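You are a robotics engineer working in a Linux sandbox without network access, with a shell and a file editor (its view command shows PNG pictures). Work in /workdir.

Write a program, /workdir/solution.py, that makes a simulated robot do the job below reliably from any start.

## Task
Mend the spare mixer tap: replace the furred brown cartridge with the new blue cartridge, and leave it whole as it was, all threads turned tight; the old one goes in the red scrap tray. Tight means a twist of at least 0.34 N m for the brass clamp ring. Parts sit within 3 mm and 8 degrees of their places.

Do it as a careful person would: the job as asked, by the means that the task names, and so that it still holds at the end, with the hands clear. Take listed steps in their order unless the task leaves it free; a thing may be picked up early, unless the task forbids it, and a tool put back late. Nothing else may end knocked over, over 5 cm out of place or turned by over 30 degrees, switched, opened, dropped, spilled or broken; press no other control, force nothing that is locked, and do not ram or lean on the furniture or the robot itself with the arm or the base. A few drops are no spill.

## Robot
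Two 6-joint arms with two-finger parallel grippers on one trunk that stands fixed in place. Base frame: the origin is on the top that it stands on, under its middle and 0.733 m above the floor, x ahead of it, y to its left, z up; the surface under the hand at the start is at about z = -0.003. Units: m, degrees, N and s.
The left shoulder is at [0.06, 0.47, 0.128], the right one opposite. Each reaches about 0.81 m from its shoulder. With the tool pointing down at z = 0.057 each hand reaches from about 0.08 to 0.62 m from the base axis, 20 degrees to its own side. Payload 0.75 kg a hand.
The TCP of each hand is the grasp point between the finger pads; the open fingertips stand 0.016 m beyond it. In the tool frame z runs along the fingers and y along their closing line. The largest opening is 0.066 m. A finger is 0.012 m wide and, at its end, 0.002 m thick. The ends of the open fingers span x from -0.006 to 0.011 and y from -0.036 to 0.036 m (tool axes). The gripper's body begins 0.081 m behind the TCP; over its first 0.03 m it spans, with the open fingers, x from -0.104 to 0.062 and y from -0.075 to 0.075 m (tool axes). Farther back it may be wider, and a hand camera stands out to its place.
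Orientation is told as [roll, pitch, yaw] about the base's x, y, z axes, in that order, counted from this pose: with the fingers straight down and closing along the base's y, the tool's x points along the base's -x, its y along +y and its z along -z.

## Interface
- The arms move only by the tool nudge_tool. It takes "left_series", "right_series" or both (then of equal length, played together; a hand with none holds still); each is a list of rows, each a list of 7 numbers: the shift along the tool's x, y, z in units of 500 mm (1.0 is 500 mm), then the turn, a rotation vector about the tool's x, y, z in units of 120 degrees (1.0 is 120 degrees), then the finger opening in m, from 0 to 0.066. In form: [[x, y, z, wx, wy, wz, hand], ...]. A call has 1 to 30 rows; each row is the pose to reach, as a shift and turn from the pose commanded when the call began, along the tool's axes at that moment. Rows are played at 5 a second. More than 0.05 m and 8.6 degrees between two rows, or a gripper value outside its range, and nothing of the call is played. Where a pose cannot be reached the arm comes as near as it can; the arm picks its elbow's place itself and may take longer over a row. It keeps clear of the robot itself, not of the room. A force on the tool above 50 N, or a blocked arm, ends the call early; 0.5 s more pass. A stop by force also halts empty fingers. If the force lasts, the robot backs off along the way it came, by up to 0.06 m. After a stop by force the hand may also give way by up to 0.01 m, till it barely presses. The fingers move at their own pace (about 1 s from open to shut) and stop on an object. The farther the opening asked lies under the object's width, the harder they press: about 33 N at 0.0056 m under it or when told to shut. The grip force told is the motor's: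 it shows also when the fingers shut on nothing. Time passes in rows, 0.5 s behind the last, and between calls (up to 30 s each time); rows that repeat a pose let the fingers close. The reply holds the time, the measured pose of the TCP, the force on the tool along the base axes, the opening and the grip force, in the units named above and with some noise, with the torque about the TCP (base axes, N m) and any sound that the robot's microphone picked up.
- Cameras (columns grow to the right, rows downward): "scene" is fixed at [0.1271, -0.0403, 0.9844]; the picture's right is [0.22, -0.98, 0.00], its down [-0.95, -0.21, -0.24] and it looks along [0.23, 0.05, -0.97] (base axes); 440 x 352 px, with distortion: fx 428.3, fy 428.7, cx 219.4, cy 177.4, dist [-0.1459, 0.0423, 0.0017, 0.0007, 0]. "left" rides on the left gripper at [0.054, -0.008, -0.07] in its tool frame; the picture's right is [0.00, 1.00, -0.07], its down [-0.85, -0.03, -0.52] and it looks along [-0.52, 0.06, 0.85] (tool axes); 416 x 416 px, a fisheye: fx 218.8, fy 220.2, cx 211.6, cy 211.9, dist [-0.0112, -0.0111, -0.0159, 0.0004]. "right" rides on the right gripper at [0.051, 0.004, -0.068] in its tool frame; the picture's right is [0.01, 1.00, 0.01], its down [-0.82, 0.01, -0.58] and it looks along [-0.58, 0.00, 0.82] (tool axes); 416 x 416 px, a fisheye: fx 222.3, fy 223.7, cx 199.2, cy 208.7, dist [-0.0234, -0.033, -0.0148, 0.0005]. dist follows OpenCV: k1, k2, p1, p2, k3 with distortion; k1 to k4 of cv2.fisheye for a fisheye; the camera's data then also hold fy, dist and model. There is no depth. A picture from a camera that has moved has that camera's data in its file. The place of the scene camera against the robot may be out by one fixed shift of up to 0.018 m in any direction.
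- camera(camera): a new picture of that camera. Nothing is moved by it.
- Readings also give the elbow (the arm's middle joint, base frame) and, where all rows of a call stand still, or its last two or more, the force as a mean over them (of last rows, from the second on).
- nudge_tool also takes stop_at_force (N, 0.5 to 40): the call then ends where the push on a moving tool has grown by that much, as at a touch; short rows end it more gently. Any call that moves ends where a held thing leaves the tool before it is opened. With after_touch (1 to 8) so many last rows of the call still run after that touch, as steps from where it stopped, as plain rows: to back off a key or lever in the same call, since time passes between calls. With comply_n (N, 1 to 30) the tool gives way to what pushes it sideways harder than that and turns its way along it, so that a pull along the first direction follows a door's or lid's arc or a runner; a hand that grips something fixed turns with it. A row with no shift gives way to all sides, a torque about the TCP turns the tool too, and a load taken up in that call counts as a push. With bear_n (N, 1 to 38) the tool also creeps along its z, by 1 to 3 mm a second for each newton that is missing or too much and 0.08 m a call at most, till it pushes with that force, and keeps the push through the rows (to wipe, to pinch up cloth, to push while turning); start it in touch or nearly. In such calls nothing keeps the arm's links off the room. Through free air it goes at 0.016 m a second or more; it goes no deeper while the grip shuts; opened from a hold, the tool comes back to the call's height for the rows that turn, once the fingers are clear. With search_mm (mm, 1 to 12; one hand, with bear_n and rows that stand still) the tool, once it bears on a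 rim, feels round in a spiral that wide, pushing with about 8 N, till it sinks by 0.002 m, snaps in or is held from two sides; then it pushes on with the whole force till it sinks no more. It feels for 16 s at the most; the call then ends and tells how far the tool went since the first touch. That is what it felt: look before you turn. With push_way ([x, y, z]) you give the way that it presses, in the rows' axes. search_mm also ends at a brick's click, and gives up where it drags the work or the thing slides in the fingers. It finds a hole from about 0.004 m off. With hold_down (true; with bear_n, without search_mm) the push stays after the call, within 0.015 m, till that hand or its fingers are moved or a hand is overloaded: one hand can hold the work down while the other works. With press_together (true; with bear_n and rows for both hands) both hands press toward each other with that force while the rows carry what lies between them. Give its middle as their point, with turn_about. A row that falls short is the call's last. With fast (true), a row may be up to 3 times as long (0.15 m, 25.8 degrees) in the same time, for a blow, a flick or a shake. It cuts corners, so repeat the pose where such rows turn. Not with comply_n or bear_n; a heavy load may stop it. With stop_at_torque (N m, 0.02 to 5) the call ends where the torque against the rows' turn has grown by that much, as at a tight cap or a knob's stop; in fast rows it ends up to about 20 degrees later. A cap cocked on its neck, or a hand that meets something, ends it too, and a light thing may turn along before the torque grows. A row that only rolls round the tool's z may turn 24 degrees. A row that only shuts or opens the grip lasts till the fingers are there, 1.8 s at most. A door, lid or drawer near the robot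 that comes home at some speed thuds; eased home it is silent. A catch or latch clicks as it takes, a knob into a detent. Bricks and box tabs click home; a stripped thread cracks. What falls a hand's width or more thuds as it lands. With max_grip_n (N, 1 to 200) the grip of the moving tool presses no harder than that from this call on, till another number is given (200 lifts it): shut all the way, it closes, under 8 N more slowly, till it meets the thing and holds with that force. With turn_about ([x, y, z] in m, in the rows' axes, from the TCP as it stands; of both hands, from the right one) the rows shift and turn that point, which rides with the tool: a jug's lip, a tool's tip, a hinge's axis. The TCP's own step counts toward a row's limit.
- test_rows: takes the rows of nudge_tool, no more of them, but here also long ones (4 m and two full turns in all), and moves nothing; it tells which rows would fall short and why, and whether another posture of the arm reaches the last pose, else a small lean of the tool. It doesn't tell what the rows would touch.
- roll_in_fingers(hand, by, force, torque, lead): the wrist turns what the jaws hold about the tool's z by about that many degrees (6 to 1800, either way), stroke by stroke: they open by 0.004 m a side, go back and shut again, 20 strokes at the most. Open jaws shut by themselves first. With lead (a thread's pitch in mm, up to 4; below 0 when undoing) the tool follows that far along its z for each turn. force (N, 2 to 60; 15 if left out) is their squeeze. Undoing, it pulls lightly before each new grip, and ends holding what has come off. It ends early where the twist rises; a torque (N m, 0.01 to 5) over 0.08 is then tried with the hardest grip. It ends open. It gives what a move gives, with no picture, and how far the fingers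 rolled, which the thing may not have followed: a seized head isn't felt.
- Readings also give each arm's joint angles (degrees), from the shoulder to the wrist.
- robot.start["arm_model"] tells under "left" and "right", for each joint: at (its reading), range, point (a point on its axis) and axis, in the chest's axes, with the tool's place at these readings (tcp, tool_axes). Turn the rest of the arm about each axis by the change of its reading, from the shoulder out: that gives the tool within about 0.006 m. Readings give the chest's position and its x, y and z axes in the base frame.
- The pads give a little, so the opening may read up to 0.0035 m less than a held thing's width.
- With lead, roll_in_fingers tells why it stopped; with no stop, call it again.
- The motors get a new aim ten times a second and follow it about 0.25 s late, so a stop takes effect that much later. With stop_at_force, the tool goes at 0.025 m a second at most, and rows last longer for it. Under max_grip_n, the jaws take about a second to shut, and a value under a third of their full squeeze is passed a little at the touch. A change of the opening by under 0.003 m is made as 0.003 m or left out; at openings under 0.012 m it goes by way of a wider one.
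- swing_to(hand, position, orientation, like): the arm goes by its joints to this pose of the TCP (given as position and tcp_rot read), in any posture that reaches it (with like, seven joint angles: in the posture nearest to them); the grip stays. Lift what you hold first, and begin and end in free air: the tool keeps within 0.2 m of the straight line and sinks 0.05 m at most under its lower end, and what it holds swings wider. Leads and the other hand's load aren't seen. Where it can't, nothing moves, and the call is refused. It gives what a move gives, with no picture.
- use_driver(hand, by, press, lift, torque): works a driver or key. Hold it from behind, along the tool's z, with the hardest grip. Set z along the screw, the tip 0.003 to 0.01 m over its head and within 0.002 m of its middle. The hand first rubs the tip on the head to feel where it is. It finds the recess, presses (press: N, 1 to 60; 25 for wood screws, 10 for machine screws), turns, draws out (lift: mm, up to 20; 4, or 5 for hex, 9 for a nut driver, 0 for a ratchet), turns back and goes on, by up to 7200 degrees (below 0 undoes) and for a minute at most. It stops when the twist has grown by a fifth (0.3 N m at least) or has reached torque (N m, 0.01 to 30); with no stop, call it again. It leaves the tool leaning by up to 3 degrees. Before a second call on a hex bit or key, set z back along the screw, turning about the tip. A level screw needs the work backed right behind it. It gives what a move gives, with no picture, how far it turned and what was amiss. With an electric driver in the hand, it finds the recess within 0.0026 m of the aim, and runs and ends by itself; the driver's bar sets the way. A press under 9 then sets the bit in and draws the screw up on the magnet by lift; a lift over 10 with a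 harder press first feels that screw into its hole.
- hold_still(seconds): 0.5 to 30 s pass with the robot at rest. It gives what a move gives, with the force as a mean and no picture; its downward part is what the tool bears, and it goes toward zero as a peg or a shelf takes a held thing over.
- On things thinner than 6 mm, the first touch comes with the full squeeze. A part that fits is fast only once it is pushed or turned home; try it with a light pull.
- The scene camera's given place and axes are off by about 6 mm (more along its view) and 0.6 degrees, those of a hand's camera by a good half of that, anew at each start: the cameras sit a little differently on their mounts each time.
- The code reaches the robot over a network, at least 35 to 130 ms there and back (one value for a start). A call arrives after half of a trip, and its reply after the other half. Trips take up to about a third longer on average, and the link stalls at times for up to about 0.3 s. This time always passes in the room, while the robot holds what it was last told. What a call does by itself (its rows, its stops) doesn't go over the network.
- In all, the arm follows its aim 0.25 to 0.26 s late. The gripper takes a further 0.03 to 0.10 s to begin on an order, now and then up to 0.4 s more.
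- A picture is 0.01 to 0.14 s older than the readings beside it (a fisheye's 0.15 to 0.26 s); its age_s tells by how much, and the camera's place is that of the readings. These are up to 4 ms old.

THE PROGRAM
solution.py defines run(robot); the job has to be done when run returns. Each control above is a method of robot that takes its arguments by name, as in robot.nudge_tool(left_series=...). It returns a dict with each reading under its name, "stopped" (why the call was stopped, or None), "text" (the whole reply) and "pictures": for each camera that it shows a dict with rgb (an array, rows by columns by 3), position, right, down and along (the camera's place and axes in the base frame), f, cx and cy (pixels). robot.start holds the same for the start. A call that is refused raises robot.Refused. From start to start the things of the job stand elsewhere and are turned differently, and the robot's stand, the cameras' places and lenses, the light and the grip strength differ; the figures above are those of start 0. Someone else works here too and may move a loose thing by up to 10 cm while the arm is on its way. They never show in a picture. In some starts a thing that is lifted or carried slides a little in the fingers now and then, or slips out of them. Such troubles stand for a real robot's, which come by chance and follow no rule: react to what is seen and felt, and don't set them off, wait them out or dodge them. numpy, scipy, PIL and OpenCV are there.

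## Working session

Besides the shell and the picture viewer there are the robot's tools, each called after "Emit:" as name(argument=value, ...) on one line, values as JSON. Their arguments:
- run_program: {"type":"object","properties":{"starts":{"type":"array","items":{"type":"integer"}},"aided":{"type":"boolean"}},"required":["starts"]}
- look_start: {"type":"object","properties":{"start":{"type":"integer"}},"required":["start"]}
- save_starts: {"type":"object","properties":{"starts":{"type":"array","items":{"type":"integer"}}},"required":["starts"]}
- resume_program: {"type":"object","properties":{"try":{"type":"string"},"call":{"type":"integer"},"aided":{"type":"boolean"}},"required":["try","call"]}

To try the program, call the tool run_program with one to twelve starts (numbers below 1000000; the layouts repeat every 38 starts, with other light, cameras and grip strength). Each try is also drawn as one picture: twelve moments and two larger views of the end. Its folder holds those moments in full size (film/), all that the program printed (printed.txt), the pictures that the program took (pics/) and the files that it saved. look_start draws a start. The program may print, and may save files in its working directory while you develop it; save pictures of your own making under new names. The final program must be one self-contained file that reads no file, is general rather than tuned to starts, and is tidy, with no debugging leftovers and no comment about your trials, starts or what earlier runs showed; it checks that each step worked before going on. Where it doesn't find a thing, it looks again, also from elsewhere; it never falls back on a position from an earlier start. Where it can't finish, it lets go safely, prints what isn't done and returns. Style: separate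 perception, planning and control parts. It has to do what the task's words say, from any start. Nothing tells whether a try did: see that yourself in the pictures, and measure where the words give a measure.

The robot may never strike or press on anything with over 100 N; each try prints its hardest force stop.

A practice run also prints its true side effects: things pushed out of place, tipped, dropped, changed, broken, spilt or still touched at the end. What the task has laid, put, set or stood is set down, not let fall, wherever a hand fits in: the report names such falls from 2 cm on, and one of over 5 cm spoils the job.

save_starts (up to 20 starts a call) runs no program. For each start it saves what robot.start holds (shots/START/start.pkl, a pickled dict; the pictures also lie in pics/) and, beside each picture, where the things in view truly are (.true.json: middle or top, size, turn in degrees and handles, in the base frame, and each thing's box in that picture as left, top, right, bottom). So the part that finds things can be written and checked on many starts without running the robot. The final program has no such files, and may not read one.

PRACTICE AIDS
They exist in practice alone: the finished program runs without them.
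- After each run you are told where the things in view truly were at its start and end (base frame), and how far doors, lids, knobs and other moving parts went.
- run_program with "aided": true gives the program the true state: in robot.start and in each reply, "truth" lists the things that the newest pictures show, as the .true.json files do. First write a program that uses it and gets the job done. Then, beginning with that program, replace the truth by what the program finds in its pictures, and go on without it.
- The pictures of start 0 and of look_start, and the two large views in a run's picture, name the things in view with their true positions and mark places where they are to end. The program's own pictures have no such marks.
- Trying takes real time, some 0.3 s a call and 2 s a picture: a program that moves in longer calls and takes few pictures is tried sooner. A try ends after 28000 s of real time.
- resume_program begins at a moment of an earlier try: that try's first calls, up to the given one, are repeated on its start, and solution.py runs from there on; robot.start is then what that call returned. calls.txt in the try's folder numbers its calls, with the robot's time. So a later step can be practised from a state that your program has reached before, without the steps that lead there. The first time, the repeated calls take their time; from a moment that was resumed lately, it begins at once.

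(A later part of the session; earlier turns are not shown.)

```bash
cd /workdir && cat src/b_view.py src/c_scene.py
```

```text
# ======================================================================================
# Perception: pictures
# ======================================================================================

class View:
    """A fisheye picture with the camera's pose as it was read and as it is believed to be."""
    ANGLE_LIMIT = 1.15

    def __init__(self, picture):
        self.rgb = np.asarray(picture["rgb"], np.float32)
        self.focal = np.array([picture["f"], picture["fy"]])
        self.centre = np.array([picture["cx"], picture["cy"]])
        self.lens = np.r_[np.array(picture["dist"])[::-1], 1.0]
        axes = np.array([picture["right"], picture["down"], picture["along"]]).T
        self.read = Pose(Rotation.from_matrix(axes).as_matrix(), picture["position"])
        self.pose = self.read
        rows, columns = np.indices(self.rgb.shape[:2])
        radius = flat_length((np.stack([columns, rows], -1) - self.centre) / self.focal)
        self.hidden = radius > self.distort(np.radians(63))
        logs = np.log(cv2.GaussianBlur(self.rgb, (0, 0), 1.0) + 12.0)
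        self.tint = np.stack([logs[..., 1] - logs[..., 0], logs[..., 1] - logs[..., 2], logs.mean(-1)], -1)
        self.off_board = None

    def distort(self, angle):
        inner = np.minimum(angle, self.ANGLE_LIMIT)
        return inner * np.polyval(self.lens, inner * inner) + 0.5 * (angle - inner)

    def project(self, points, pose=None):
        pose = pose or self.pose
        local = (points - pose.p) @ pose.R
        across = np.hypot(local[..., 0], local[..., 1]) + 1e-12
        stretch = self.distort(np.arctan2(across, local[..., 2])) / across
        return local[..., :2] * stretch[..., None] * self.focal + self.centre

    def on_plane(self, pixels, height):
        """Where the rays through these pixels meet a level plane."""
        offsets = (np.asarray(pixels, float) - self.centre) / self.focal
        table = np.linspace(0, self.ANGLE_LIMIT, 400)
        angle = np.interp(flat_length(offsets), self.distort(table), table)[..., None]
        rays = np.concatenate([unit(offsets) * np.sin(angle), np.cos(angle)], -1) @ self.pose.R.T
        return self.pose.p + rays * (height - self.pose.p[2]) / np.minimum(rays[..., 2:], -0.05)

    def cover(self, pieces, margin=1):
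        """Mask of the pixels that convex pieces cover."""
        mask = np.zeros(self.hidden.shape, np.uint8)
        for piece in pieces:
            pixels = np.round(np.clip(self.project(piece), -2000, 2000)).astype(np.int32)
            cv2.fillConvexPoly(mask, cv2.convexHull(pixels), 1)
        return cv2.dilate(mask, np.ones((2 * margin + 1,) * 2, np.uint8)) > 0

    def learn_board_colour(self, points):
        """Set off_board, below 1 where a pixel has the commonest greenish tint among these points."""
        pixels = self.project(points)[None]
        tints = sample(self.tint, pixels)[sample(~self.hidden, pixels) > 0.99]
        tints = tints[(tints[:, 2] > np.log(55)) & (tints[:, 2] < np.log(215))]
        if len(tints) < 20:
            self.off_board = np.full(self.hidden.shape, 9.0)
            return
        spread = np.array([0.03, 0.04, 0.2])
        seeds = tints[::5]
        density = np.exp(-0.5 * (((seeds[:, None] - tints) / spread) ** 2).sum(-1)).sum(1)
        mode = seeds[np.argmax(density * np.exp(4 * seeds[:, 0]))]
        for _ in range(4):
            mode = np.average(tints, axis=0, weights=np.exp(-0.5 * (((tints - mode) / spread) ** 2).sum(-1)))
        d = self.tint - mode
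        shade = d[..., 2] / np.where(d[..., 2] > 0, 0.4, 0.75)
        self.off_board = np.sqrt((d[..., 0] / 0.075) ** 2 + (d[..., 1] / 0.11) ** 2 + shade ** 2)

    def board_votes(self, points):
        """+1 where the bare board shows at a grid of points, -1 where something else does, else 0."""
        return sample(np.clip((0.9 - self.off_board) / 0.3, -1, 1) * ~self.hidden, self.project(points))


def sample(image, pixels):
    pixels = np.asarray(pixels, np.float32)
    return cv2.remap(np.asarray(image, np.float32), pixels[..., 0], pixels[..., 1], cv2.INTER_LINEAR)


def edge_normals(view, points, tangents, inward, pose=None):
    """Pixels of edge points and their normals in the picture, pointing against `inward`."""
    pixels = view.project(points, pose)
    normals = unit(view.project(points + 1e-4 * tangents, pose) - pixels)[:, ::-1] * [-1, 1]
    towards = view.project(points + 1e-4 * inward, pose) - pixels
    return pixels, -normals * np.sign((towards * normals).sum(1, keepdims=True))


def find_edges(view, unlike, hidden, pixels, normals, reach):
    """Search along the normals for where a colour ends (`unlike` rises past 1): found, pixels."""
    steps = np.arange(-reach - 5, reach + 5.01, 0.5)
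    lines = pixels[:, None] + steps[None, :, None] * normals[:, None]
    along = (normals[:, ::-1] * [-1, 1])[:, None]
    colours = sum(sample(view.rgb, lines + k * along) for k in (-1, 0, 0, 1))
    slope = np.linalg.norm(ndimage.gaussian_filter1d(colours, 1.2, axis=1, order=1), axis=2)
    alike = np.clip((1.1 - sample(unlike, lines)) / 0.5, 0, 1)
    drop = ndimage.correlate1d(alike, np.r_[np.ones(6), np.zeros(5), -np.ones(6)] / 6, axis=1, mode="nearest")
    blocked = ndimage.maximum_filter1d(sample(~hidden, lines) < 0.99, 13, axis=1)
    drop[blocked | (np.abs(steps) > reach)] = -1
    each = np.arange(len(pixels))
    best = np.argmax(drop - 0.15 * (steps / reach) ** 2, axis=1)
    found = drop[each, best] > 0.6
    best = np.argmax(slope * (np.abs(steps - steps[best, None]) <= 2), axis=1).clip(1, len(steps) - 2)
    before, peak, after = (slope[each, best + k] for k in (-1, 0, 1))
    found &= (peak >= before) & (peak >= after)
    offsets = steps[best] + 0.25 * (before - after) / np.minimum(before - 2 * peak + after, -1e-6)
    return found, pixels + offsets[:, None] * normals


def calibrate_mount(view, mount, opening):
    """Correct the camera's pose on the tool from the outline of the open fingers."""
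    points, tangents, inward = [], [], []
    for side, (start, end, way_in, count) in itertools.product((-1, 1), FINGER_LINES):
        start, end = MM * np.array([start, end]) * [1, side, 1] + [0, side * opening / 2, 0]
        points += list(np.linspace(start, end, count))
        tangents += [unit(end - start)] * count
        inward += [way_in] * count
    edges = np.array(points), np.array(tangents), np.array(inward)
    points = edges[0]

    light = cv2.GaussianBlur(view.rgb.max(-1), (0, 0), 0.7)
    logs = np.log(cv2.GaussianBlur(light, (0, 0), 1.0) + 10)
    normals = edge_normals(view, *edges, mount)[1]
    shifts = block(*[range(-10, 11)] * 3)
    pixels, out = view.project(points[::2] - shifts[:, None], mount), 2.5 * normals[::2]
    contrast = np.clip(sample(logs, pixels + out) - sample(logs, pixels - out), -0.3, 0.7).mean(1)
    change = np.r_[shifts[np.argmax(contrast)], np.zeros(4)]

    inside = view.project(points, mount.moved(change[:3])) - 4 * normals
    dark = np.percentile(sample(light, inside[None]), 70)
    unlike = np.clip((light - dark) / (0.4 * dark + 8), 0, 9)
    for reach in (5, 3):
        pixels, normals = edge_normals(view, *edges, mount.moved(change[:3], change[3:6]))
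        found, pixels = find_edges(view, unlike, view.hidden, pixels, normals, reach)

        def misfit(x):
            gaps = ((view.project(points, mount.moved(x[:3], x[3:6])) - pixels) * normals).sum(1)
            return np.r_[gaps[found] + x[6], 75 * x[:3], 67 * reach * x[3:6], reach * x[6]]

        change = least_squares(misfit, change, loss="soft_l1", f_scale=reach / 10,
                               x_scale=[MM] * 3 + [0.005] * 3 + [0.3]).x
    return mount.moved(change[:3], change[3:6])


# ======================================================================================
# Perception: the board and the tap
# ======================================================================================

def rectangle_edges(pose, sides, height, count=40):
    """Points, tangents and outward normals round a level rectangle."""
    tangents = np.roll(SIDE_NORMALS, -1, axis=0)
    points = [SIDE_NORMALS[k] * sides[k] + height * UP
              + np.linspace(3 * MM - sides[k - 1], sides[(k + 1) % 4] - 3 * MM, count)[:, None] * tangents[k]
              for k in range(4)]
    return (pose(np.vstack(points)), np.repeat(tangents, count, 0) @ pose.R.T,
            np.repeat(SIDE_NORMALS, count, 0) @ pose.R.T)


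@dataclass
class Scene:
    """What is known of the work. The tap's frame stands on the board, with the spout along -x."""
    tap: Pose
    scale: float = 1.0
    board: Pose = None
    board_sides: np.ndarray = None
    tray: Pose = None
    tray_sides: np.ndarray = None
    fitted: list = field(default_factory=lambda: [OLD, RING, COVER, LEVER])
    loose: dict = field(default_factory=dict)

    @property
    def level(self):
        return self.tap.p[2]

    def placed(self, pieces, pose):
        return [pose(piece * self.scale) for piece in pieces]

    def on_axis(self, nominal_height):
        return self.tap.raised(nominal_height * self.scale)

    def tap_pieces(self):
        pieces = self.placed(TAP_BODY, self.tap)
        for part in self.fitted:
            pieces += self.placed(part.pieces, self.on_axis(part.seat))
        return pieces

    def loose_pieces(self, but=None):
        return [piece for part, pose in self.loose.items() if part is not but
                for piece in self.placed(part.pieces, pose)]

    def tray_pieces(self):
        if self.tray is None:
            return []
        return [np.vstack([rectangle_edges(self.tray, self.tray_sides, z, 4)[0] for z in (0, TRAY_RIM)])]

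    def board_points(self):
        if self.board is None:
            return self.tap(flat_grid(np.linspace(-0.17, 0.1, 30), np.linspace(-0.26, 0.26, 50))).reshape(-1, 3)
        ahead, left, behind, right = self.board_sides
        return self.board(flat_grid(np.linspace(-behind, ahead, 30), np.linspace(-right, left, 60))).reshape(-1, 3)

    def board_margin(self, points):
        """How far inside the board's edge the points lie."""
        return (self.board_sides - self.board.inverse(points) @ SIDE_NORMALS.T).min(-1)

    def edges(self, change=np.zeros(8)):
        """Edges of the bare board (round the plate first) with the way into it, after a trial change."""
        tap = self.tap.moved([*change[:2], 0], change[2] * UP)
        plate = rectangle_edges(tap, PLATE_SIDES * self.scale, PLATE_TOP * self.scale)
        if self.board is None:
            return plate
        points, tangents, outward = rectangle_edges(self.board.moved(rotation=change[3] * UP),
                                                    self.board_sides + change[4:], 0)
        return tuple(map(np.vstack, zip(plate, (points, tangents, -outward))))

    def apply(self, change):
        self.tap = self.tap.moved([*change[:2], 0], change[2] * UP)
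        if self.board is not None:
            self.board = self.board.moved(rotation=change[3] * UP)
            self.board_sides = self.board_sides + change[4:]


def adjust(scene, views, reaches, camera_doubt, tap_doubt=(1e-6, 1e-4), board_doubt=(1e-6, 1e-4)):
    """Fit the cameras, the tap and the board to the edges seen; each doubt is (metres, degrees).

    Returns how many points of the plate's and of the board's edge were in view and how many fit.
    """
    doubt = np.r_[[tap_doubt[0]] * 2, np.radians([tap_doubt[1], board_doubt[1]]), [board_doubt[0]] * 4,
                  np.tile(np.repeat([camera_doubt[0], np.radians(camera_doubt[1])], 3), len(views))]
    total = np.zeros(len(doubt))
    for reach in reaches:
        matches = []
        for view in views:
            hidden = view.hidden | view.cover(scene.tap_pieces() + scene.loose_pieces() + scene.tray_pieces())
            pixels, normals = edge_normals(view, *scene.edges())
            in_view = sample(~ndimage.maximum_filter(hidden, 9, cval=True, mode="constant"), pixels[None])[0] > 0.99
            matches.append((in_view, normals, *find_edges(view, view.off_board, hidden, pixels, normals, reach)))

        def gaps(x):
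            points = scene.edges(x[:8])[0]
            return np.array([((view.project(points, view.pose.moved(c[:3], c[3:])) - pixels) * normals).sum(1)
                             for view, c, (_, normals, _, pixels) in zip(views, x[8:].reshape(-1, 6), matches)])

        found = np.array([match[2] for match in matches])
        change = np.zeros(len(doubt))
        start = gaps(change)[found]
        slopes = np.array([(gaps(step)[found] - start) / 1e-6 for step in 1e-6 * np.eye(len(doubt))]).T
        for softness in np.geomspace(reach, max(0.5, reach / 8), 8):
            weights = 2 / (1 + ((start + slopes @ change) / softness) ** 2)
            change = -np.linalg.solve(slopes.T * weights @ slopes + np.diag(doubt ** -2.0),
                                      slopes.T * weights @ start + total / doubt ** 2)
        fits = found & (np.abs(gaps(change)) < 1)
        total += change
        scene.apply(change[:8])
        for view, c in zip(views, change[8:].reshape(-1, 6)):
            view.pose = view.pose.moved(c[:3], c[3:])
    in_view = np.array([match[0] for match in matches]) | fits
    return [flags.reshape(len(views), -1, 160).sum((0, 2)) for flags in (in_view, fits)]


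def search_plate(view, level, scales):
    """The tap's pose and scale from the plate-shaped gap in the board's colour."""
    cell = 4 * MM
    span = np.arange(-100, 101) * cell
    stencil = flat_grid(span[65:-65], span[65:-65])
    spout = (stencil[..., 0] < 0) & (np.abs(stencil[..., 1]) < 20 * MM)
    best = (-np.inf, None, None)
    for yaw in range(-45, 46, 3):
        points = upright([0.35, 0, level + PLATE_TOP], yaw)(flat_grid(span, span))
        votes = view.board_votes(points)
        for scale in scales:
            outside = (stencil @ SIDE_NORMALS.T - PLATE_SIDES * scale).max(-1)
            rim, band = (outside < 0) & (outside > -16 * MM), (outside > 0) & (outside < 16 * MM) & ~spout
            template = band / band.sum() - 0.7 * rim / rim.sum() - 0.5 * (outside < 0) / (outside < 0).sum()
            scores = cv2.filter2D(votes, -1, template, borderType=cv2.BORDER_CONSTANT)
            if scores.max() > best[0]:
                x, y, _ = points.reshape(-1, 3)[scores.argmax()]
                best = (scores.max(), upright([x, y, level], yaw), scale)
    return best[1:]


def search_board(scene, views):
    """Set the board's rectangle roughly, from views that are placed against the tap."""
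    xs, ys = np.arange(-0.28, 0.28, 4 * MM), np.arange(-0.42, 0.42, 4 * MM)
    best = -np.inf
    for yaw in range(-30, 31, 2):
        board = upright(scene.tap.p, scene.tap.yaw + yaw)
        votes = np.clip(sum(np.maximum(view.board_votes(board(flat_grid(xs, ys))), -0.5) for view in views), -1, 1)
        rows, columns = slice(len(xs) // 2 - 30, len(xs) // 2 + 15), None
        for _ in range(2):
            columns = widest_run(votes[rows].sum(0), 45)
            rows = widest_run(votes[:, columns].sum(1), 15)
        if votes[rows, columns].sum() > best:
            best = votes[rows, columns].sum()
            scene.board = board
            scene.board_sides = np.array([xs[rows][-1], ys[columns][-1], -xs[rows][0], -ys[columns][0]]) + 2 * MM


def widest_run(profile, least):
    """The stretch with the largest sum that reaches at least so far to both sides of the middle."""
    low, high = len(profile) // 2 - least, len(profile) // 2 + least
    return slice(low - np.argmax(np.cumsum(profile[low::-1])), high + np.argmax(np.cumsum(profile[high:])) + 1)


def register(view):
    """Place a view against a tap of nominal size at the origin; tells whether the plate was found."""
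    view.pose = view.read
    view.learn_board_colour(flat_grid(np.linspace(0.2, 0.42, 30), np.linspace(-0.25, 0.25, 60)).reshape(-1, 3))
    scene = Scene(*search_plate(view, 0.0, (0.86, 0.93, 1.0, 1.07, 1.14)))
    view.learn_board_colour(scene.board_points())
    in_view, fits = adjust(scene, [view], (8, 5, 3), camera_doubt=(0.02, 3))
    relative = scene.tap.inverse @ view.pose
    view.pose = Pose(relative.R, relative.p / scene.scale)
    return fits[0] >= max(45, 0.55 * in_view[0])


def survey(groups):
    """Build the scene from registered views, one group per hand; the cameras' travel gives its scale."""
    views = sum(groups, [])
    scene = Scene(Pose())
    search_board(scene, views)
    adjust(scene, views, (12, 8, 5, 3), camera_doubt=(0.02, 3), board_doubt=(0.02, 3))

    def centred(poses):
        places = np.array([pose.p for pose in poses]) @ [1, 1j, 0]
        return places - places.mean()

    seen = np.concatenate([centred([view.pose for view in group]) for group in groups])
    read = np.concatenate([centred([view.read for view in group]) for group in groups])
    ratio = np.vdot(seen, read) / np.vdot(seen, seen)
    scene.scale, axes = abs(ratio), turn("z", np.degrees(np.angle(ratio)))
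    scene.tap = Pose(axes, np.mean([view.read.p - scene.scale * axes @ view.pose.p for view in views], axis=0))
    scene.board = scene.tap @ scene.board
    scene.board_sides = scene.board_sides * scene.scale
    for view in views:
        view.pose = scene.tap @ Pose(view.pose.R, view.pose.p * scene.scale)
    return scene


def track(scene, view):
    """Correct a view's pose, and the tap's if it has slid; tells whether the tap was seen well."""
    believed, tap = view.pose, scene.tap
    view.learn_board_colour(scene.board_points())
    for attempt in range(3):
        view.pose, scene.tap = believed, tap
        if attempt == 2:
            scene.tap = search_plate(view, scene.level, [scene.scale])[0]
        in_view, fits = adjust(scene, [view], (22, 10, 5, 3) if attempt else (8, 4, 3),
                               camera_doubt=(4 * MM, 1.0) if attempt else (1.5 * MM, 0.3),
                               tap_doubt=(10 * MM, 5) if attempt else (0.7 * MM, 0.5))
        if in_view[0] < 45:
            scene.tap = tap
            return False
        if fits[0] >= 0.6 * in_view[0]:
            return True
    view.pose, scene.tap = believed, tap
    return False
```

```bash
cd /workdir && cat lib.py t1.py lv.py tl.py; cat dev/kin.py dev/ctl0.py
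```

```text
import glob,pickle,json,sys,time
for _f in sorted(glob.glob('/workdir/src/[a-y]_*.py')): exec(compile(open(_f).read(),_f,'exec'))
sys.path.insert(0,'/workdir')
from mont import mont
np.set_printoptions(precision=2,suppress=True,linewidth=200)
def shot(s):
    d=pickle.load(open(f'/workdir/shots/{s}/start.pkl','rb')); T={}
    for c in ['scene','left','right']:
        for t in json.load(open(f'/workdir/shots/{s}/pics/000_{c}.true.json'))['things']:
            if 'centre' in t: T[t['name']]=t
    return d,T
def true_tap(T):
    t=T['spare mixer tap']; s=sum(t['size'])/0.42; return upright([*t['centre'][:2],t['foot_top_z'][0]],t['yaw']+90)@Pose(p=[0.03023*s,0,0]),s
def canvas(v,K=2): return cv2.resize(v.rgb[...,::-1].astype(np.uint8),None,fx=K,fy=K,interpolation=cv2.INTER_CUBIC)
def dots(im,uv,K=2,col=(0,0,255),r=1):
    for p in np.reshape(uv,(-1,2)): cv2.circle(im,tuple(np.round((np.clip(p,-99,999)+0.5)*K-0.5).astype(int)),r,col,-1)
    return im
def label(im,t): cv2.putText(im,str(t),(3,14),0,0.5,(0,255,255),1); return im
from lib import *
bad=[]
for s in range(38):
    d,T=shot(s); tap,sc=true_tap(T); o=f'{s}'
    for k in('left','right'):
        v=View(d['pictures'][k]); tool=Pose(turn('xyz',d[k+'_tcp_rot'])@DOWNWARD,d[k+'_position'])
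        t=time.time(); m=calibrate_mount(v,tool.inverse@v.read,d[k+'_gripper_width']); v.pose=v.read=tool@m
        v.hidden|=v.cover([tool(p) for p in finger_pieces(0.066)])
        ok=register(v); P=tap@Pose(v.pose.R,v.pose.p*sc)
        o+=f' | {int(ok)} {((P.p-v.read.p)*1000).round()} {np.degrees(rotvec(P.R@v.read.R.T)).round()}'
    print(o)
print(time.time()-t)
import sys,pickle,cv2,numpy as np
from mont import mont
# usage: lv.py run cols scale [c=crop] idx...
L=pickle.load(open(f'runs/{sys.argv[1]}/log.pkl','rb')); a=sys.argv[4:]; crop=None
if a and a[0].startswith('c='): crop=[int(x) for x in a[0][2:].split(',')]; a=a[1:]
idx=[int(i) for i in a] or range(len(L)); ims=[]; sc=float(sys.argv[3])
for i in idx:
    im=np.ascontiguousarray(L[i]['pic']['rgb'][...,::-1]).astype(np.uint8)
    if crop: im=im[crop[1]:crop[3],crop[0]:crop[2]]
    im=cv2.resize(im,None,fx=sc,fy=sc,interpolation=cv2.INTER_CUBIC if sc>=1 else cv2.INTER_AREA); cv2.putText(im,f"{i} {L[i]['tag']}",(3,14),0,0.5,(0,255,255),1); ims.append(im)
mont(ims,'v/a.png',int(sys.argv[2]),1)
exec(open('/workdir/dev/base.py').read()); exec(open('/workdir/dev/vis0.py').read())
from mont import mont
import json
def shot(s):
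    d=pickle.load(open(f'/workdir/shots/{s}/start.pkl','rb')); T={}
    for c in ['scene','left','right']:
        for t in json.load(open(f'/workdir/shots/{s}/pics/000_{c}.true.json'))['things']:
            if 'centre' in t: T[t['name']]=t
    return d,T
exec(open('/workdir/dev/kin.py').read())
class Kin:
    J=[0,1,3,4,5,6]
    def __init__(s,start,side):
        m=start['arm_model'][side]; C=np.array(start['chest axes']).T; o=np.array(start['chest position'])
        s.q0=np.radians(m['at'])[s.J]; s.lim=np.radians(m['range'])[s.J]
        s.pt=np.array(m['point'])[s.J]@C.T+o; a=np.array(m['axis'])[s.J]@C.T; s.ax=a/np.linalg.norm(a,axis=1,keepdims=True)
        s.tcp=C@m['tcp']+o; s.tool=Rot.from_matrix(C@np.array(m['tool_axes']).T).as_matrix()
    def fk(s,q,jac=False):
        R=np.eye(3); t=np.zeros(3); A=[];P=[]
        for Ri,a,p in zip(Rot.from_rotvec(s.ax*(q-s.q0)[:,None]).as_matrix(),s.ax,s.pt):
            A.append(R@a); P.append(R@p+t); t=t+R@(p-Ri@p); R=R@Ri
        p=R@s.tcp+t; R=R@s.tool
        if jac: A=np.array(A); return R,p,np.vstack([np.cross(A,p-np.array(P)).T,A.T])
        return R,p
    def ik(s,R,p,q=None):
        q=(s.q0 if q is None else q).copy()
        for _ in range(60):
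            Rq,pq,J=s.fk(q,True); e=np.r_[p-pq,Rot.from_matrix(R@Rq.T).as_rotvec()]
            if np.abs(e).max()<1e-6: return q
            d=np.linalg.solve(J.T@J+1e-6*np.eye(6),J.T@e); q=np.clip(q+d*min(1,0.3/np.abs(d).max()),s.lim[:,0],s.lim[:,1])
        return None
FING=np.array([[[[9.98,2.0,15.8],[16.36,15.8,-16]],[[9.98,0.06,16.2],[0.21,-0.13,15.76]],[[0.21,-0.05,15.8],[-11.32,3.2,-16]]]]*2)/1000
GEO=[0.0564,-0.0972,0.082,0.008]
class Hand:
    def __init__(s,robot,side,start=None):
        start=start or robot.start
        s.robot=robot; s.side=side; s.K=Kin(start,side); s.sg=1 if side=='left' else -1
        s.take(start); s.qc=s.q.copy(); s.g=0.066
        s.lo=np.radians([-0.2,-2.2,-0.9,-0.2,-0.35,-0.3]); s.hi=np.radians([0.15,-0.2,0.1,0.2,0.3,0.3])
        v=View(start['pictures'][side]); s.cam0=(s.rR.T@v.R,s.rR.T@(v.p-s.rp)); s.cam=s.cam0
        s.dR=np.eye(3); s.dp=np.zeros(3)
    def __getstate__(s): return {k:v for k,v in s.__dict__.items() if k not in('robot','K')}
    def take(s,r):
        k=s.side; s.r=r; s.rR=rpy2R(r[k+'_tcp_rot']); s.rp=np.array(r[k+'_position']); s.w=r[k+'_gripper_width']
        qr=np.radians(r[k+'_joint angles'])[Kin.J]; q=s.K.ik(s.rR,s.rp,qr); s.q=qr if q is None else q
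    @property
    def R(s): return s.dR@s.rR
    @property
    def p(s): return s.rp+s.dp
    def show(s,tag=''):
        r=s.r;k=s.side
        extra=[l for l in r['text'].split('\n') if not l.startswith(('left_','right_','chest','time')) and 'joints allow' not in l]
        print(f"{tag} p={(s.p*1000).round(1)} rot={R2rpy(s.R).round(1)} off={np.degrees(s.qc-s.q).round(1)} F={r[k+'_contact_force']} T={r[k+'_ft_torque']} w={s.w} gf={r[k+'_grip_force']}",r['stopped'] or '',extra or '')
    def swing(s,p,R):
        p=np.array(p,float)-s.dp; R=s.dR.T@R; q=s.K.ik(R,p,s.q); s.qc=q+(s.lo+s.hi)/2; R,p=s.K.fk(s.qc)
        s.take(s.robot.swing_to(hand=s.side,position=p.tolist(),orientation=R2rpy(R).tolist(),like=np.insert(np.degrees(s.qc),2,0).tolist()))
    def play(s,Q,G=None,**kw):
        G=[s.g]*len(Q) if G is None else G
        for i in range(0,len(Q),30):
            R0,p0=s.K.fk(s.qc); rows=[]
            for q,g in zip(Q[i:i+30],G[i:i+30]):
                R,p=s.K.fk(q); rows.append([*(R0.T@(p-p0)/0.5).tolist(),*(Rot.from_matrix(R0.T@R).as_rotvec(degrees=True)/120).tolist(),float(g)])
            s.take(s.robot.nudge_tool(**{s.side+'_series':rows},**kw)); s.qc=q.copy(); s.g=g
            if s.r['stopped']: s.show('STOPPED'); break
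    def grip(s,g,**kw): s.play([s.qc],[g],**kw)
    def follow(s,path,g=None,learn=True,**kw):
        off=s.qc-s.q; last=s.q.copy(); q0=s.q.copy(); Q=[]; way=np.zeros(6); thr=np.radians([0.015,0.25,0.03,0.04,0.04,0.15])
        for q in path:
            d=q-last; m=np.abs(d)>thr; off=np.where(m,np.where(d>0,s.hi,s.lo),off); last=np.where(m,q,last); way=np.where(m,np.sign(d),way)
            Q.append(last+off)
        s.play(Q,None if g is None else [g]*len(Q),**kw)
        if learn:
            off=s.qc-s.q; mv=np.abs(s.q-q0)>np.radians([0.03,0.2,0.2,0.12,0.15,0.2])
            s.hi=np.where((way>0)&mv,off,np.maximum(s.hi,off)); s.lo=np.where((way<0)&mv,off,np.minimum(s.lo,off))
    def solve(s,R,p,q,lock):
        q=q.copy(); W=np.array([1,1,1,0.03,0.03,0.03])
        if not lock: return s.K.ik(R,p,q)
        for _ in range(5):
            Rq,pq,J=s.K.fk(q,True); e=np.r_[p-pq,Rot.from_matrix(R@Rq.T).as_rotvec()]; J[:,1]=0
            q+=np.linalg.lstsq(J*W[:,None],e*W,rcond=None)[0]
        return q
    def move(s,p=None,R=None,g=None,step=0.025,**kw):
        p=s.rp if p is None else np.array(p,float)-s.dp; R=s.rR if R is None else s.dR.T@R
        rv=Rot.from_matrix(R@s.rR.T).as_rotvec(); n=int(max(1,np.ceil(np.linalg.norm(p-s.rp)/step),np.ceil(np.degrees(np.linalg.norm(rv))/5.5)))
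        qe=s.K.ik(R,p,s.q); lock=abs(qe[1]-s.q[1])<np.radians(0.6) and np.linalg.norm(p-s.rp)<0.04
        path=[]; q=s.q
        for k in range(1,n+1):
            q=s.solve(Rot.from_rotvec(rv*k/n).as_matrix()@s.rR,s.rp+(p-s.rp)*k/n,q,lock); path.append(q)
        s.follow(path,g,**kw)
    def goto(s,p,R,tol=0.0004,n=8,verbose=False,**kw):
        E=[]
        for i in range(n):
            s.move(p,R,**kw); e=np.array(p)-s.p; a=np.degrees(Rot.from_matrix(R@s.R.T).magnitude()); E.append(f'{(e*1000).round(1)}/{a:.1f}')
            if np.linalg.norm(e*[1,1,0.5])<tol and a<0.8: break
        if verbose: print('goto',*E)
    def pic(s,tag,cam=None):
        cam=cam or s.side; r=s.robot.camera(camera=cam); s.truth=truth(r)
        LOG.append(dict(tag=tag,side=cam,r=s.r,pic=r['pictures'][cam],truth=s.truth,cam=s.cam,tool=(s.R,s.p)))
        return View(r['pictures'][cam])
    def calibrate(s):
        v=s.pic('cal'); x=finger_fit(v,s.cam0,s.w,FING); s.cam=moved(s.cam0,x[0])
    def locate(s,T,tag='loc',lever=True):
        v=s.pic(tag); pose=(s.R@s.cam[0],s.p+s.R@s.cam[1]); v.R,v.p=pose
        f=truth_fit(v,(s.R,s.p),s.w,T,geo=GEO,lever=lever,reaches=(8,4,3) if s.dp.any() else (30,16,8,4,3)); R,p=f['pose']
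        TR=R@s.cam[0].T; Tp=p-TR@s.cam[1]; s.dR=TR@s.rR.T; s.dp=Tp-s.rp; LOG[-1]['tool']=(s.R,s.p)
        print(tag,'locate',int(f['n'][0]),int(f['n'][1]),round(f['mad'],2),Rot.from_matrix(s.dR).as_rotvec(degrees=True).round(1),(s.dp*1000).round(1))
        return f
    def tr(s,*names):
        for n,t in s.truth.items():
            if any(k in n for k in names): print('   ',n,t['centre'],t['size'],t['yaw'],t['tilt'],t['foot_top_z'])
def save(*H):
    pickle.dump([h.__getstate__() for h in H],open('state.pkl','wb')); pickle.dump(LOG,open('log.pkl','wb'))
import json
def restore(robot,run,s):
    st=pickle.load(open(f'/workdir/shots/{s}/start.pkl','rb')); H=[]; T={}
    for d in pickle.load(open(f'/workdir/runs/{run}/state.pkl','rb')):
        h=Hand(robot,d['side'],st); h.__dict__.update(d); H.append(h)
    for c in ['scene','left','right']:
        for t in json.load(open(f'/workdir/shots/{s}/pics/000_{c}.true.json'))['things']:
            if 'centre' in t: T[t['name']]=t
    return *H,T
def roll(h,deg,rate=20,g=None,**kw):
    n=int(np.ceil(abs(deg)/rate)); d=np.zeros(6); d[5]=np.radians(deg)*h.sg
    h.play([h.qc+d*k/n for k in range(1,n+1)],**kw)
def shift(h,d,n=1,**kw):
    R0,p0=h.K.fk(h.qc); h.play([h.K.ik(R0,p0+np.array(d)*k/n,h.qc) for k in range(1,n+1)],**kw)
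def nudge(h,d,w=(0,0,0),n=1,**kw):
    R0,p0=h.K.fk(h.qc); h.play([h.K.ik(Rot.from_rotvec(np.array(w)*k/n).as_matrix()@R0,p0+np.array(d)*k/n,h.qc) for k in range(1,n+1)],**kw)
def settle(h,p,R,tol=0.0004,ztol=0.002,n=14):
    for i in range(n):
        e=np.array(p)-h.p; w=Rot.from_matrix(R@h.R.T).as_rotvec()
        if np.hypot(*e[:2])<tol and abs(e[2])<ztol and np.linalg.norm(w)<0.015: break
        if np.linalg.norm(e)>0.006 or np.linalg.norm(w)>0.05: h.move(p,R,learn=False)
        else: nudge(h,e*0.7,w*0.5)
    print('settle',i,((p-h.p)*1000).round(1))
def lower(h,p,R,step=0.0025,fmax=12):
    out=[]
    for i in range(40):
        e=np.array(p)-h.p; w=Rot.from_matrix(R@h.R.T).as_rotvec()
        if e[2]>-0.0003: break
        nudge(h,[*np.clip(e[:2]*0.6,-0.001,0.001),-step],w*0.4); F=h.r[h.side+'_contact_force'][2]; e=(h.p-p)*1000
        out.append(f"{e[0]:.1f},{e[1]:.1f},{h.p[2]*1000:.1f}:{F:.0f}{h.r.get('heard','')}")
        if F>fmax: break
    print('lower',' '.join(out))
def down(h,p,R,step=0.002,fmax=13):
    out=[]; q=h.qc.copy(); q[1]=h.q[1]-np.radians(0.6); h.play([q])
    for i in range(60):
        e=np.array(p)-h.p; w=Rot.from_matrix(R@h.R.T).as_rotvec()
        if e[2]>-0.0003: break
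        nudge(h,[*np.clip(e[:2]*0.5,-0.001,0.001),-step],w*0.3); F=h.r[h.side+'_contact_force'][2]; e=(h.p-p)*1000
        out.append(f"{e[0]:.1f},{e[1]:.1f},{h.p[2]*1000:.1f}:{F:.0f}{h.r.get('heard','')}")
        if F>fmax: break
    print('down',' '.join(out[-9:]))
def aim(h,q):
    R,p=h.K.fk(q); h.qc=q.copy()
    h.take(h.robot.swing_to(hand=h.side,position=p.tolist(),orientation=R2rpy(R).tolist(),like=np.insert(np.degrees(q),2,0).tolist()))
def nudge(h,d,w=(0,0,0)):
    R0,p0=h.K.fk(h.qc); aim(h,h.K.ik(Rot.from_rotvec(np.array(w)).as_matrix()@R0,p0+np.array(d),h.qc))
```

```bash
cd /workdir && cat dev/base.py; cat mont.py; cat dev/e9.py; python -c "
import pickle,glob
for f in sorted(glob.glob('runs/*/log.pkl')):
    L=pickle.load(open(f,'rb')); print(f,[(i,e['tag']) for i,e in enumerate(L)])
"; cat shots/0/pics/000_scene.true.json | head -c 2500
```

```text
import numpy as np, cv2, pickle, time
from scipy.spatial.transform import Rotation as Rot
np.set_printoptions(precision=4, suppress=True, linewidth=200)
DOWN = np.diag([-1.0, 1.0, -1.0])
def rpy2R(rpy): return Rot.from_euler('xyz', rpy, degrees=True).as_matrix() @ DOWN
def R2rpy(R): return Rot.from_matrix(R @ DOWN).as_euler('xyz', degrees=True)
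LOG=[]
class Arm:
    def __init__(s, robot, side):
        s.robot=robot; s.side=side; s.r=robot.start
        s.cp=s.p.copy(); s.cR=s.R.copy(); s.g=0.066
    @property
    def p(s): return np.array(s.r[s.side+'_position'])
    @property
    def R(s): return rpy2R(s.r[s.side+'_tcp_rot'])
    @property
    def F(s): return np.array(s.r[s.side+'_contact_force'])
    @property
    def w(s): return s.r[s.side+'_gripper_width']
    def show(s,tag=''):
        r=s.r; k=s.side
        extra=[l for l in r['text'].split('\n') if not l.startswith(('left_','right_','chest','time'))]
        print(f"{tag} t={r['time']} p={s.p} cmd={s.cp} rot={r[k+'_tcp_rot']} F={r[k+'_contact_force']} T={r[k+'_ft_torque']} w={s.w} gf={r[k+'_grip_force']} stop={r['stopped']} {extra}")
    def rows(s, poses):
        return [list(s.cR.T@(p-s.cp)/0.5)+list(Rot.from_matrix(s.cR.T@R).as_rotvec(degrees=True)/120)+[g] for p,R,g in poses]
    def play(s, poses, **kw):
        rows=[[float(x) for x in r] for r in s.rows(poses)]
        s.r=s.robot.nudge_tool(**{s.side+'_series':rows},**kw)
        s.cp,s.cR,s.g=poses[-1]
        return s.r
    def move(s,p=None,R=None,g=None,step=0.03,hold=0,**kw):
        p=s.cp if p is None else np.array(p,float); R=s.cR if R is None else R; g=s.g if g is None else g
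        rv=Rot.from_matrix(R@s.cR.T).as_rotvec()
        n=int(max(1,np.ceil(np.linalg.norm(p-s.cp)/step),np.ceil(np.degrees(np.linalg.norm(rv))/8)))
        poses=[(s.cp+(p-s.cp)*k/n,Rot.from_rotvec(rv*k/n).as_matrix()@s.cR,g) for k in range(1,n+1)]
        poses+=[poses[-1]]*hold
        for i in range(0,len(poses),30):
            r=s.play(poses[i:i+30],**kw)
            if r['stopped']: break
        return r
    def pic(s,tag,cam=None):
        cam=cam or s.side
        r=s.robot.camera(camera=cam); s.r=r
        LOG.append((tag,cam,r)); pickle.dump(LOG,open('log.pkl','wb'))
        return r['pictures'][cam]
def truth(r):
    return {t['name']:t for t in r['truth'] if 'centre' in t} if isinstance(r['truth'],list) else r['truth']
import sys, cv2, numpy as np
def mont(files, out, cols=3, scale=1.0, crop=None, label=True):
    ims=[]
    for f in files:
        im=cv2.imread(f) if isinstance(f,str) else f
        if crop: im=im[crop[1]:crop[3],crop[0]:crop[2]]
        im=cv2.resize(im,None,fx=scale,fy=scale,interpolation=cv2.INTER_CUBIC if scale>=1 else cv2.INTER_AREA)
        if label and isinstance(f,str): cv2.putText(im,'/'.join(f.split('/')[-3:]).replace('/pics','').replace('.png',''),(3,12),0,0.42,(0,255,255),1)
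        ims.append(im)
    h=max(i.shape[0] for i in ims); w=max(i.shape[1] for i in ims)
    rows=(len(ims)+cols-1)//cols
    M=np.zeros((rows*h,cols*w,3),np.uint8)
    for k,i in enumerate(ims): M[k//cols*h:k//cols*h+i.shape[0],k%cols*w:k%cols*w+i.shape[1]]=i
    cv2.imwrite(out,M)
if __name__=='__main__':
    out=sys.argv[1]; cols=int(sys.argv[2]); sc=float(sys.argv[3]); fs=sys.argv[4:]; crop=None
    if fs[0].startswith('c='): crop=[int(x) for x in fs[0][2:].split(',')]; fs=fs[1:]
    mont(fs,out,cols,sc,crop)
def hinge(h,z,fmax=12,step=0.2,stop=True):
    out=[]; q=h.qc.copy(); q[1]=max(q[1],h.q[1]-np.radians(0.7)); aim(h,q); p0=h.p.copy()
    for i in range(70):
        if h.p[2]<z: break
        q[1]+=np.radians(step); aim(h,q); F=h.r[h.side+'_contact_force'][2]; e=(h.p-p0)*1000
        out.append(f"{e[0]:.1f},{e[1]:.1f},{h.p[2]*1000:.1f}:{F:.0f}/{np.degrees(h.qc-h.q)[1]:.1f}{h.r.get('heard','')}")
        if F>fmax or (stop and h.r.get('heard')): break
    print('hinge',' '.join(out[-12:]))
def run(robot):
    L,Rr,T=restore(robot,'022_start0',0); c=np.array([0.375,0.051,0]); T['spare mixer tap']['centre'][:2]=[0.344,0.050];T['spare mixer tap']['yaw']=-87.7
    try:
        for ox,oy,yaw in ((0,2,0),(0,1,0),(0,-1,0),(1,0,0),(-1,0,0),(0,0,6),(0,0,12),(0,0,0)):
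            o=c+[ox/1000,oy/1000,0]; R=rpy2R([0,0,3+yaw]); last=not(ox or oy or yaw); print('==',ox,oy,yaw)
            settle(L,o+[0,0,0.175],R); L.locate(T,lever=False); settle(L,o+[0,0,0.173],R); L.pic('a'); L.tr('lever')
            hinge(L,0.14 if last else 0.162,fmax=35 if last else 11)
            if not last: L.move(o+[0,0,0.177],R,learn=False,step=0.005)
        L.pic('on'); L.tr('lever'); L.grip(0.066); L.show(); L.pic('on'); L.tr('lever','cover')
    finally: save(L,Rr)
{"time_s": 0.0, "things": [{"name": "new blue cartridge", "centre": [0.331, 0.169, 0.041], "size": [0.031, 0.031, 0.069], "yaw": -8.0, "tilt": 0, "foot_top_z": [0.007, 0.075], "box": [138, 163, 153, 179]}, {"name": "chrome cover", "centre": [0.375, 0.047, 0.105], "size": [0.055, 0.055, 0.036], "yaw": -85.0, "tilt": 0, "foot_top_z": [0.087, 0.123], "box": [186, 144, 212, 169]}, {"name": "tap lever", "centre": [0.343, 0.045, 0.146], "size": [0.043, 0.107, 0.032], "yaw": -85.0, "tilt": 0, "foot_top_z": [0.129, 0.162], "box": [187, 138, 209, 188]}, {"name": "red scrap tray", "top": [0.425, -0.164, 0.011], "size": [0.102, 0.078], "yaw": 101.0}, {"name": "spare mixer tap", "centre": [0.344, 0.045, 0.053], "size": [0.164, 0.174, 0.092], "yaw": -85.0, "tilt": 0, "foot_top_z": [0.007, 0.099], "box": [159, 138, 238, 212]}, {"name": "red scrap tray", "centre": [0.425, -0.164, 0.019], "size": [0.112, 0.088, 0.024], "yaw": 101.0, "tilt": 0, "foot_top_z": [0.007, 0.03], "box": [300, 146, 318, 169]}, {"name": "mixer work board", "centre": [0.345, 0.045, 0.002], "size": [0.601, 0.29, 0.009], "yaw": -85.0, "tilt": 0, "foot_top_z": [-0.003, 0.007], "box": [63, 110, 330, 259]}, {"name": "mixer tap leaflet", "centre": [0.62, 0.137, 0.12], "size": [0.389, 0.178, 0.246], "yaw": -82.0, "tilt": 0, "foot_top_z": [-0.003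, 0.243], "box": [91, -7, 281, 108]}]}Traceback (most recent call last):
  File "<string>", line 4, in <module>
    L=pickle.load(open(f,'rb')); print(f,[(i,e['tag']) for i,e in enumerate(L)])
                                             ~^^^^^^^
TypeError: tuple indices must be integers or slices, not str
```

View /workdir/start0/pics/000_scene.png

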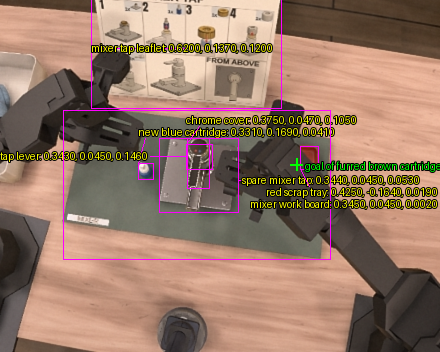

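```bash
cd /workdir && python -c "
import pickle,glob
for f in sorted(glob.glob('runs/*/log.pkl')):
    L=pickle.load(open(f,'rb'))
    if L and isinstance(L[0],dict): print(f[5:15],' '.join(f\"{i}{e['side'][0]}:{e['tag']}\" for i,e in enumerate(L)))
"; python lv.py 022_start0 3 1.3 1 2 3 19 20 22
```

```text
005_start0 0r:cal 1l:cal 2l:loc 3l:loc 4l:loc 5l:loc 6l:loc 7l:loc 8r:side
006_start0 0l:loc 1l:down 2l:loc 3l:loc 4l:loc 5l:rolled
007_start0 0l:loc 1r:side 2l:down 3l:loc 4l:loc 5l:loc 6l:rolled
008_start0 0l:tight 1l:turn 2l:turn 3l:turn 4l:turn
009_start0 0l:turn 1l:turn 2l:turn 3l:turn 4l:turn 5l:turn 6l:pull
010_start0 0l:loc 1r:side 2l:down 3l:loc 4l:loc 5l:loc 6l:loc 7r:loc 8r:loc 9r:bore 10r:side
012_start0 0r:under 1r:under 2r:under 3l:loc 4l:loc 5l:in 6l:loc 7l:in 8l:loc 9l:in 10l:loc 11l:in
015_start0 0l:loc 1l:loc 2l:in 3l:loc 4l:loc 5l:loc 6l:ring 7l:ring 8l:ring 9l:loc 10l:loc
017_start0 0l:loc 1l:on 2l:loc 3l:on 4l:loc 5l:on 6l:loc 7l:on 8l:loc 9l:on 10l:loc 11l:on 12l:on
018_start0 0l:t
019_start0 0l:t 1l:t 2l:loc 3l:loc 4l:loc 5l:cover 6l:cover 7l:cover
021_start0 0l:loc 1l:loc 2l:loc 3l:loc 4l:on 5l:loc 6l:loc 7l:on 8l:loc 9l:loc 10l:on 11l:loc 12l:loc 13l:on 14l:loc 15l:loc 16l:on 17l:loc 18l:loc 19l:loc 20l:lever 21l:lever 22l:lever 23l:loc
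022_start0 0l:loc 1l:loc 2l:loc 3l:loc 4l:loc 5l:loc 6l:loc 7l:on 8l:loc 9l:loc 10l:on 11l:loc 12l:loc 13l:on 14l:loc 15l:loc 16l:on 17l:loc 18l:loc 19l:loc 20l:lever 21l:lever 22l:lever 23l:loc
023_start0 0l:loc 1l:a 2l:loc 3l:a 4l:loc 5l:a 6l:loc 7l:a 8l:loc 9l:a 10l:loc 11l:a 12l:loc 13l:a 14l:loc 15l:a 16l:on 17l:on
```

View /workdir/v/a.png

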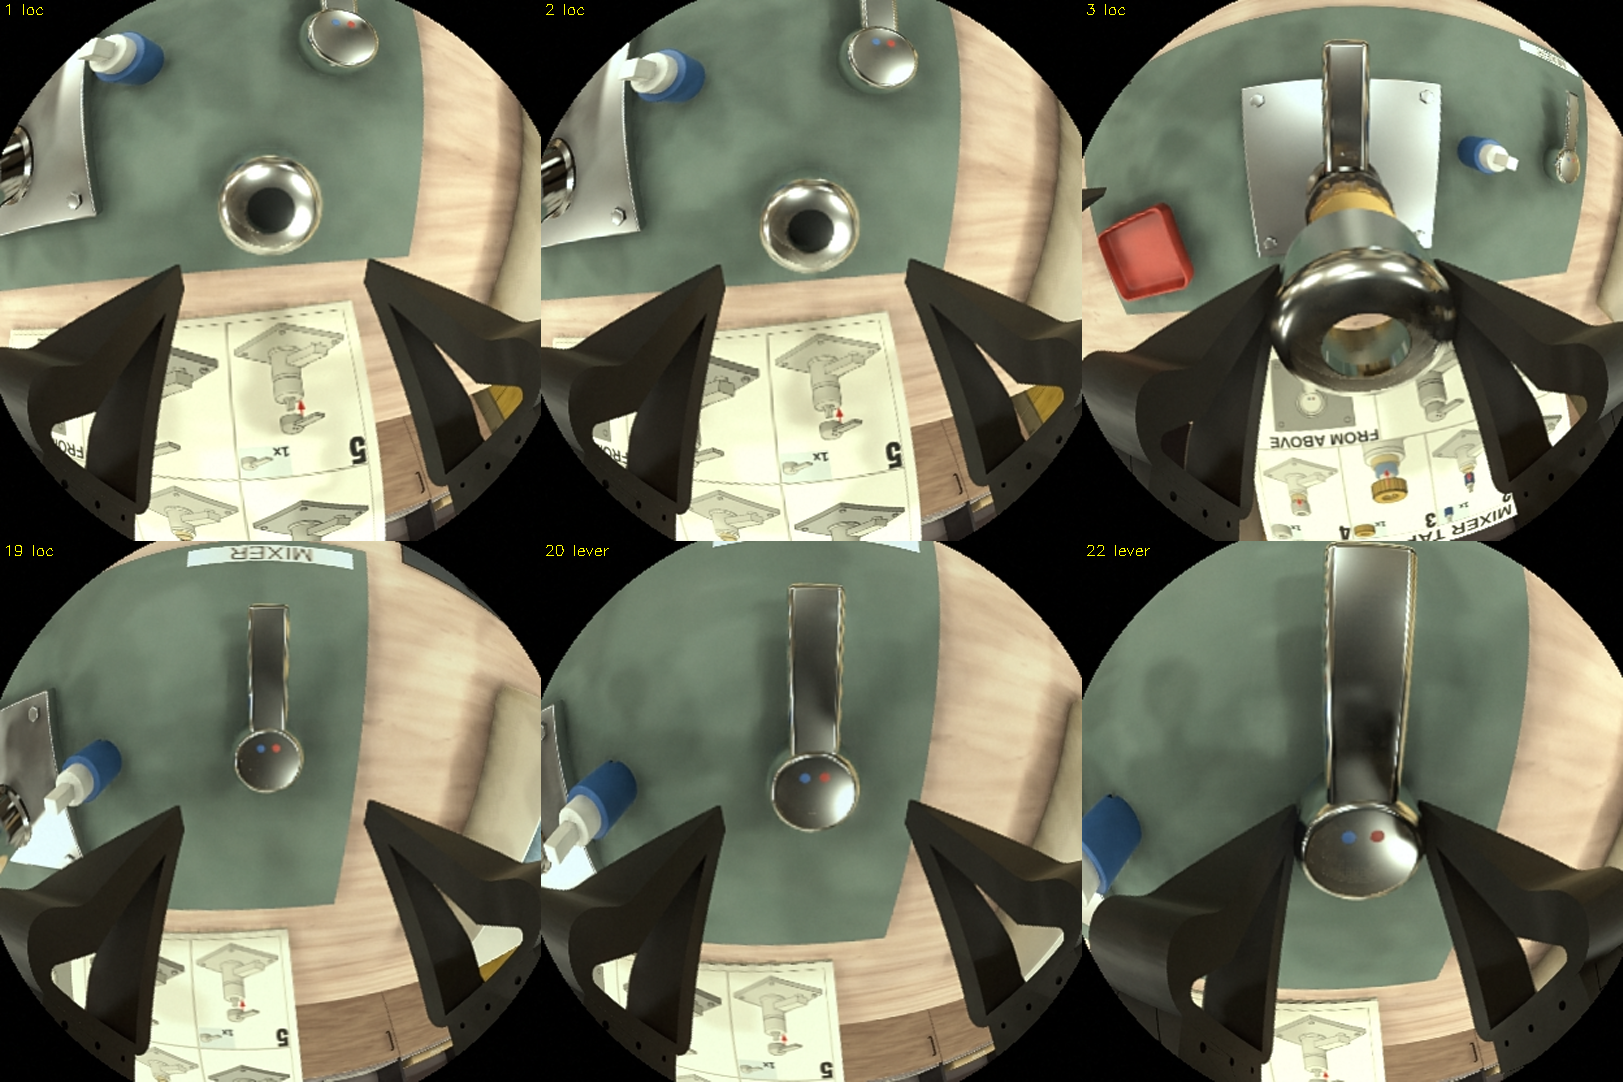

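```bash
cd /workdir && python lv.py 015_start0 3 1.3 0 2 4 5 7 10; cp v/a.png v/b.png; python lv.py 010_start0 3 1.3 0 2 4 7 9 10
```

```text
(no output)
```

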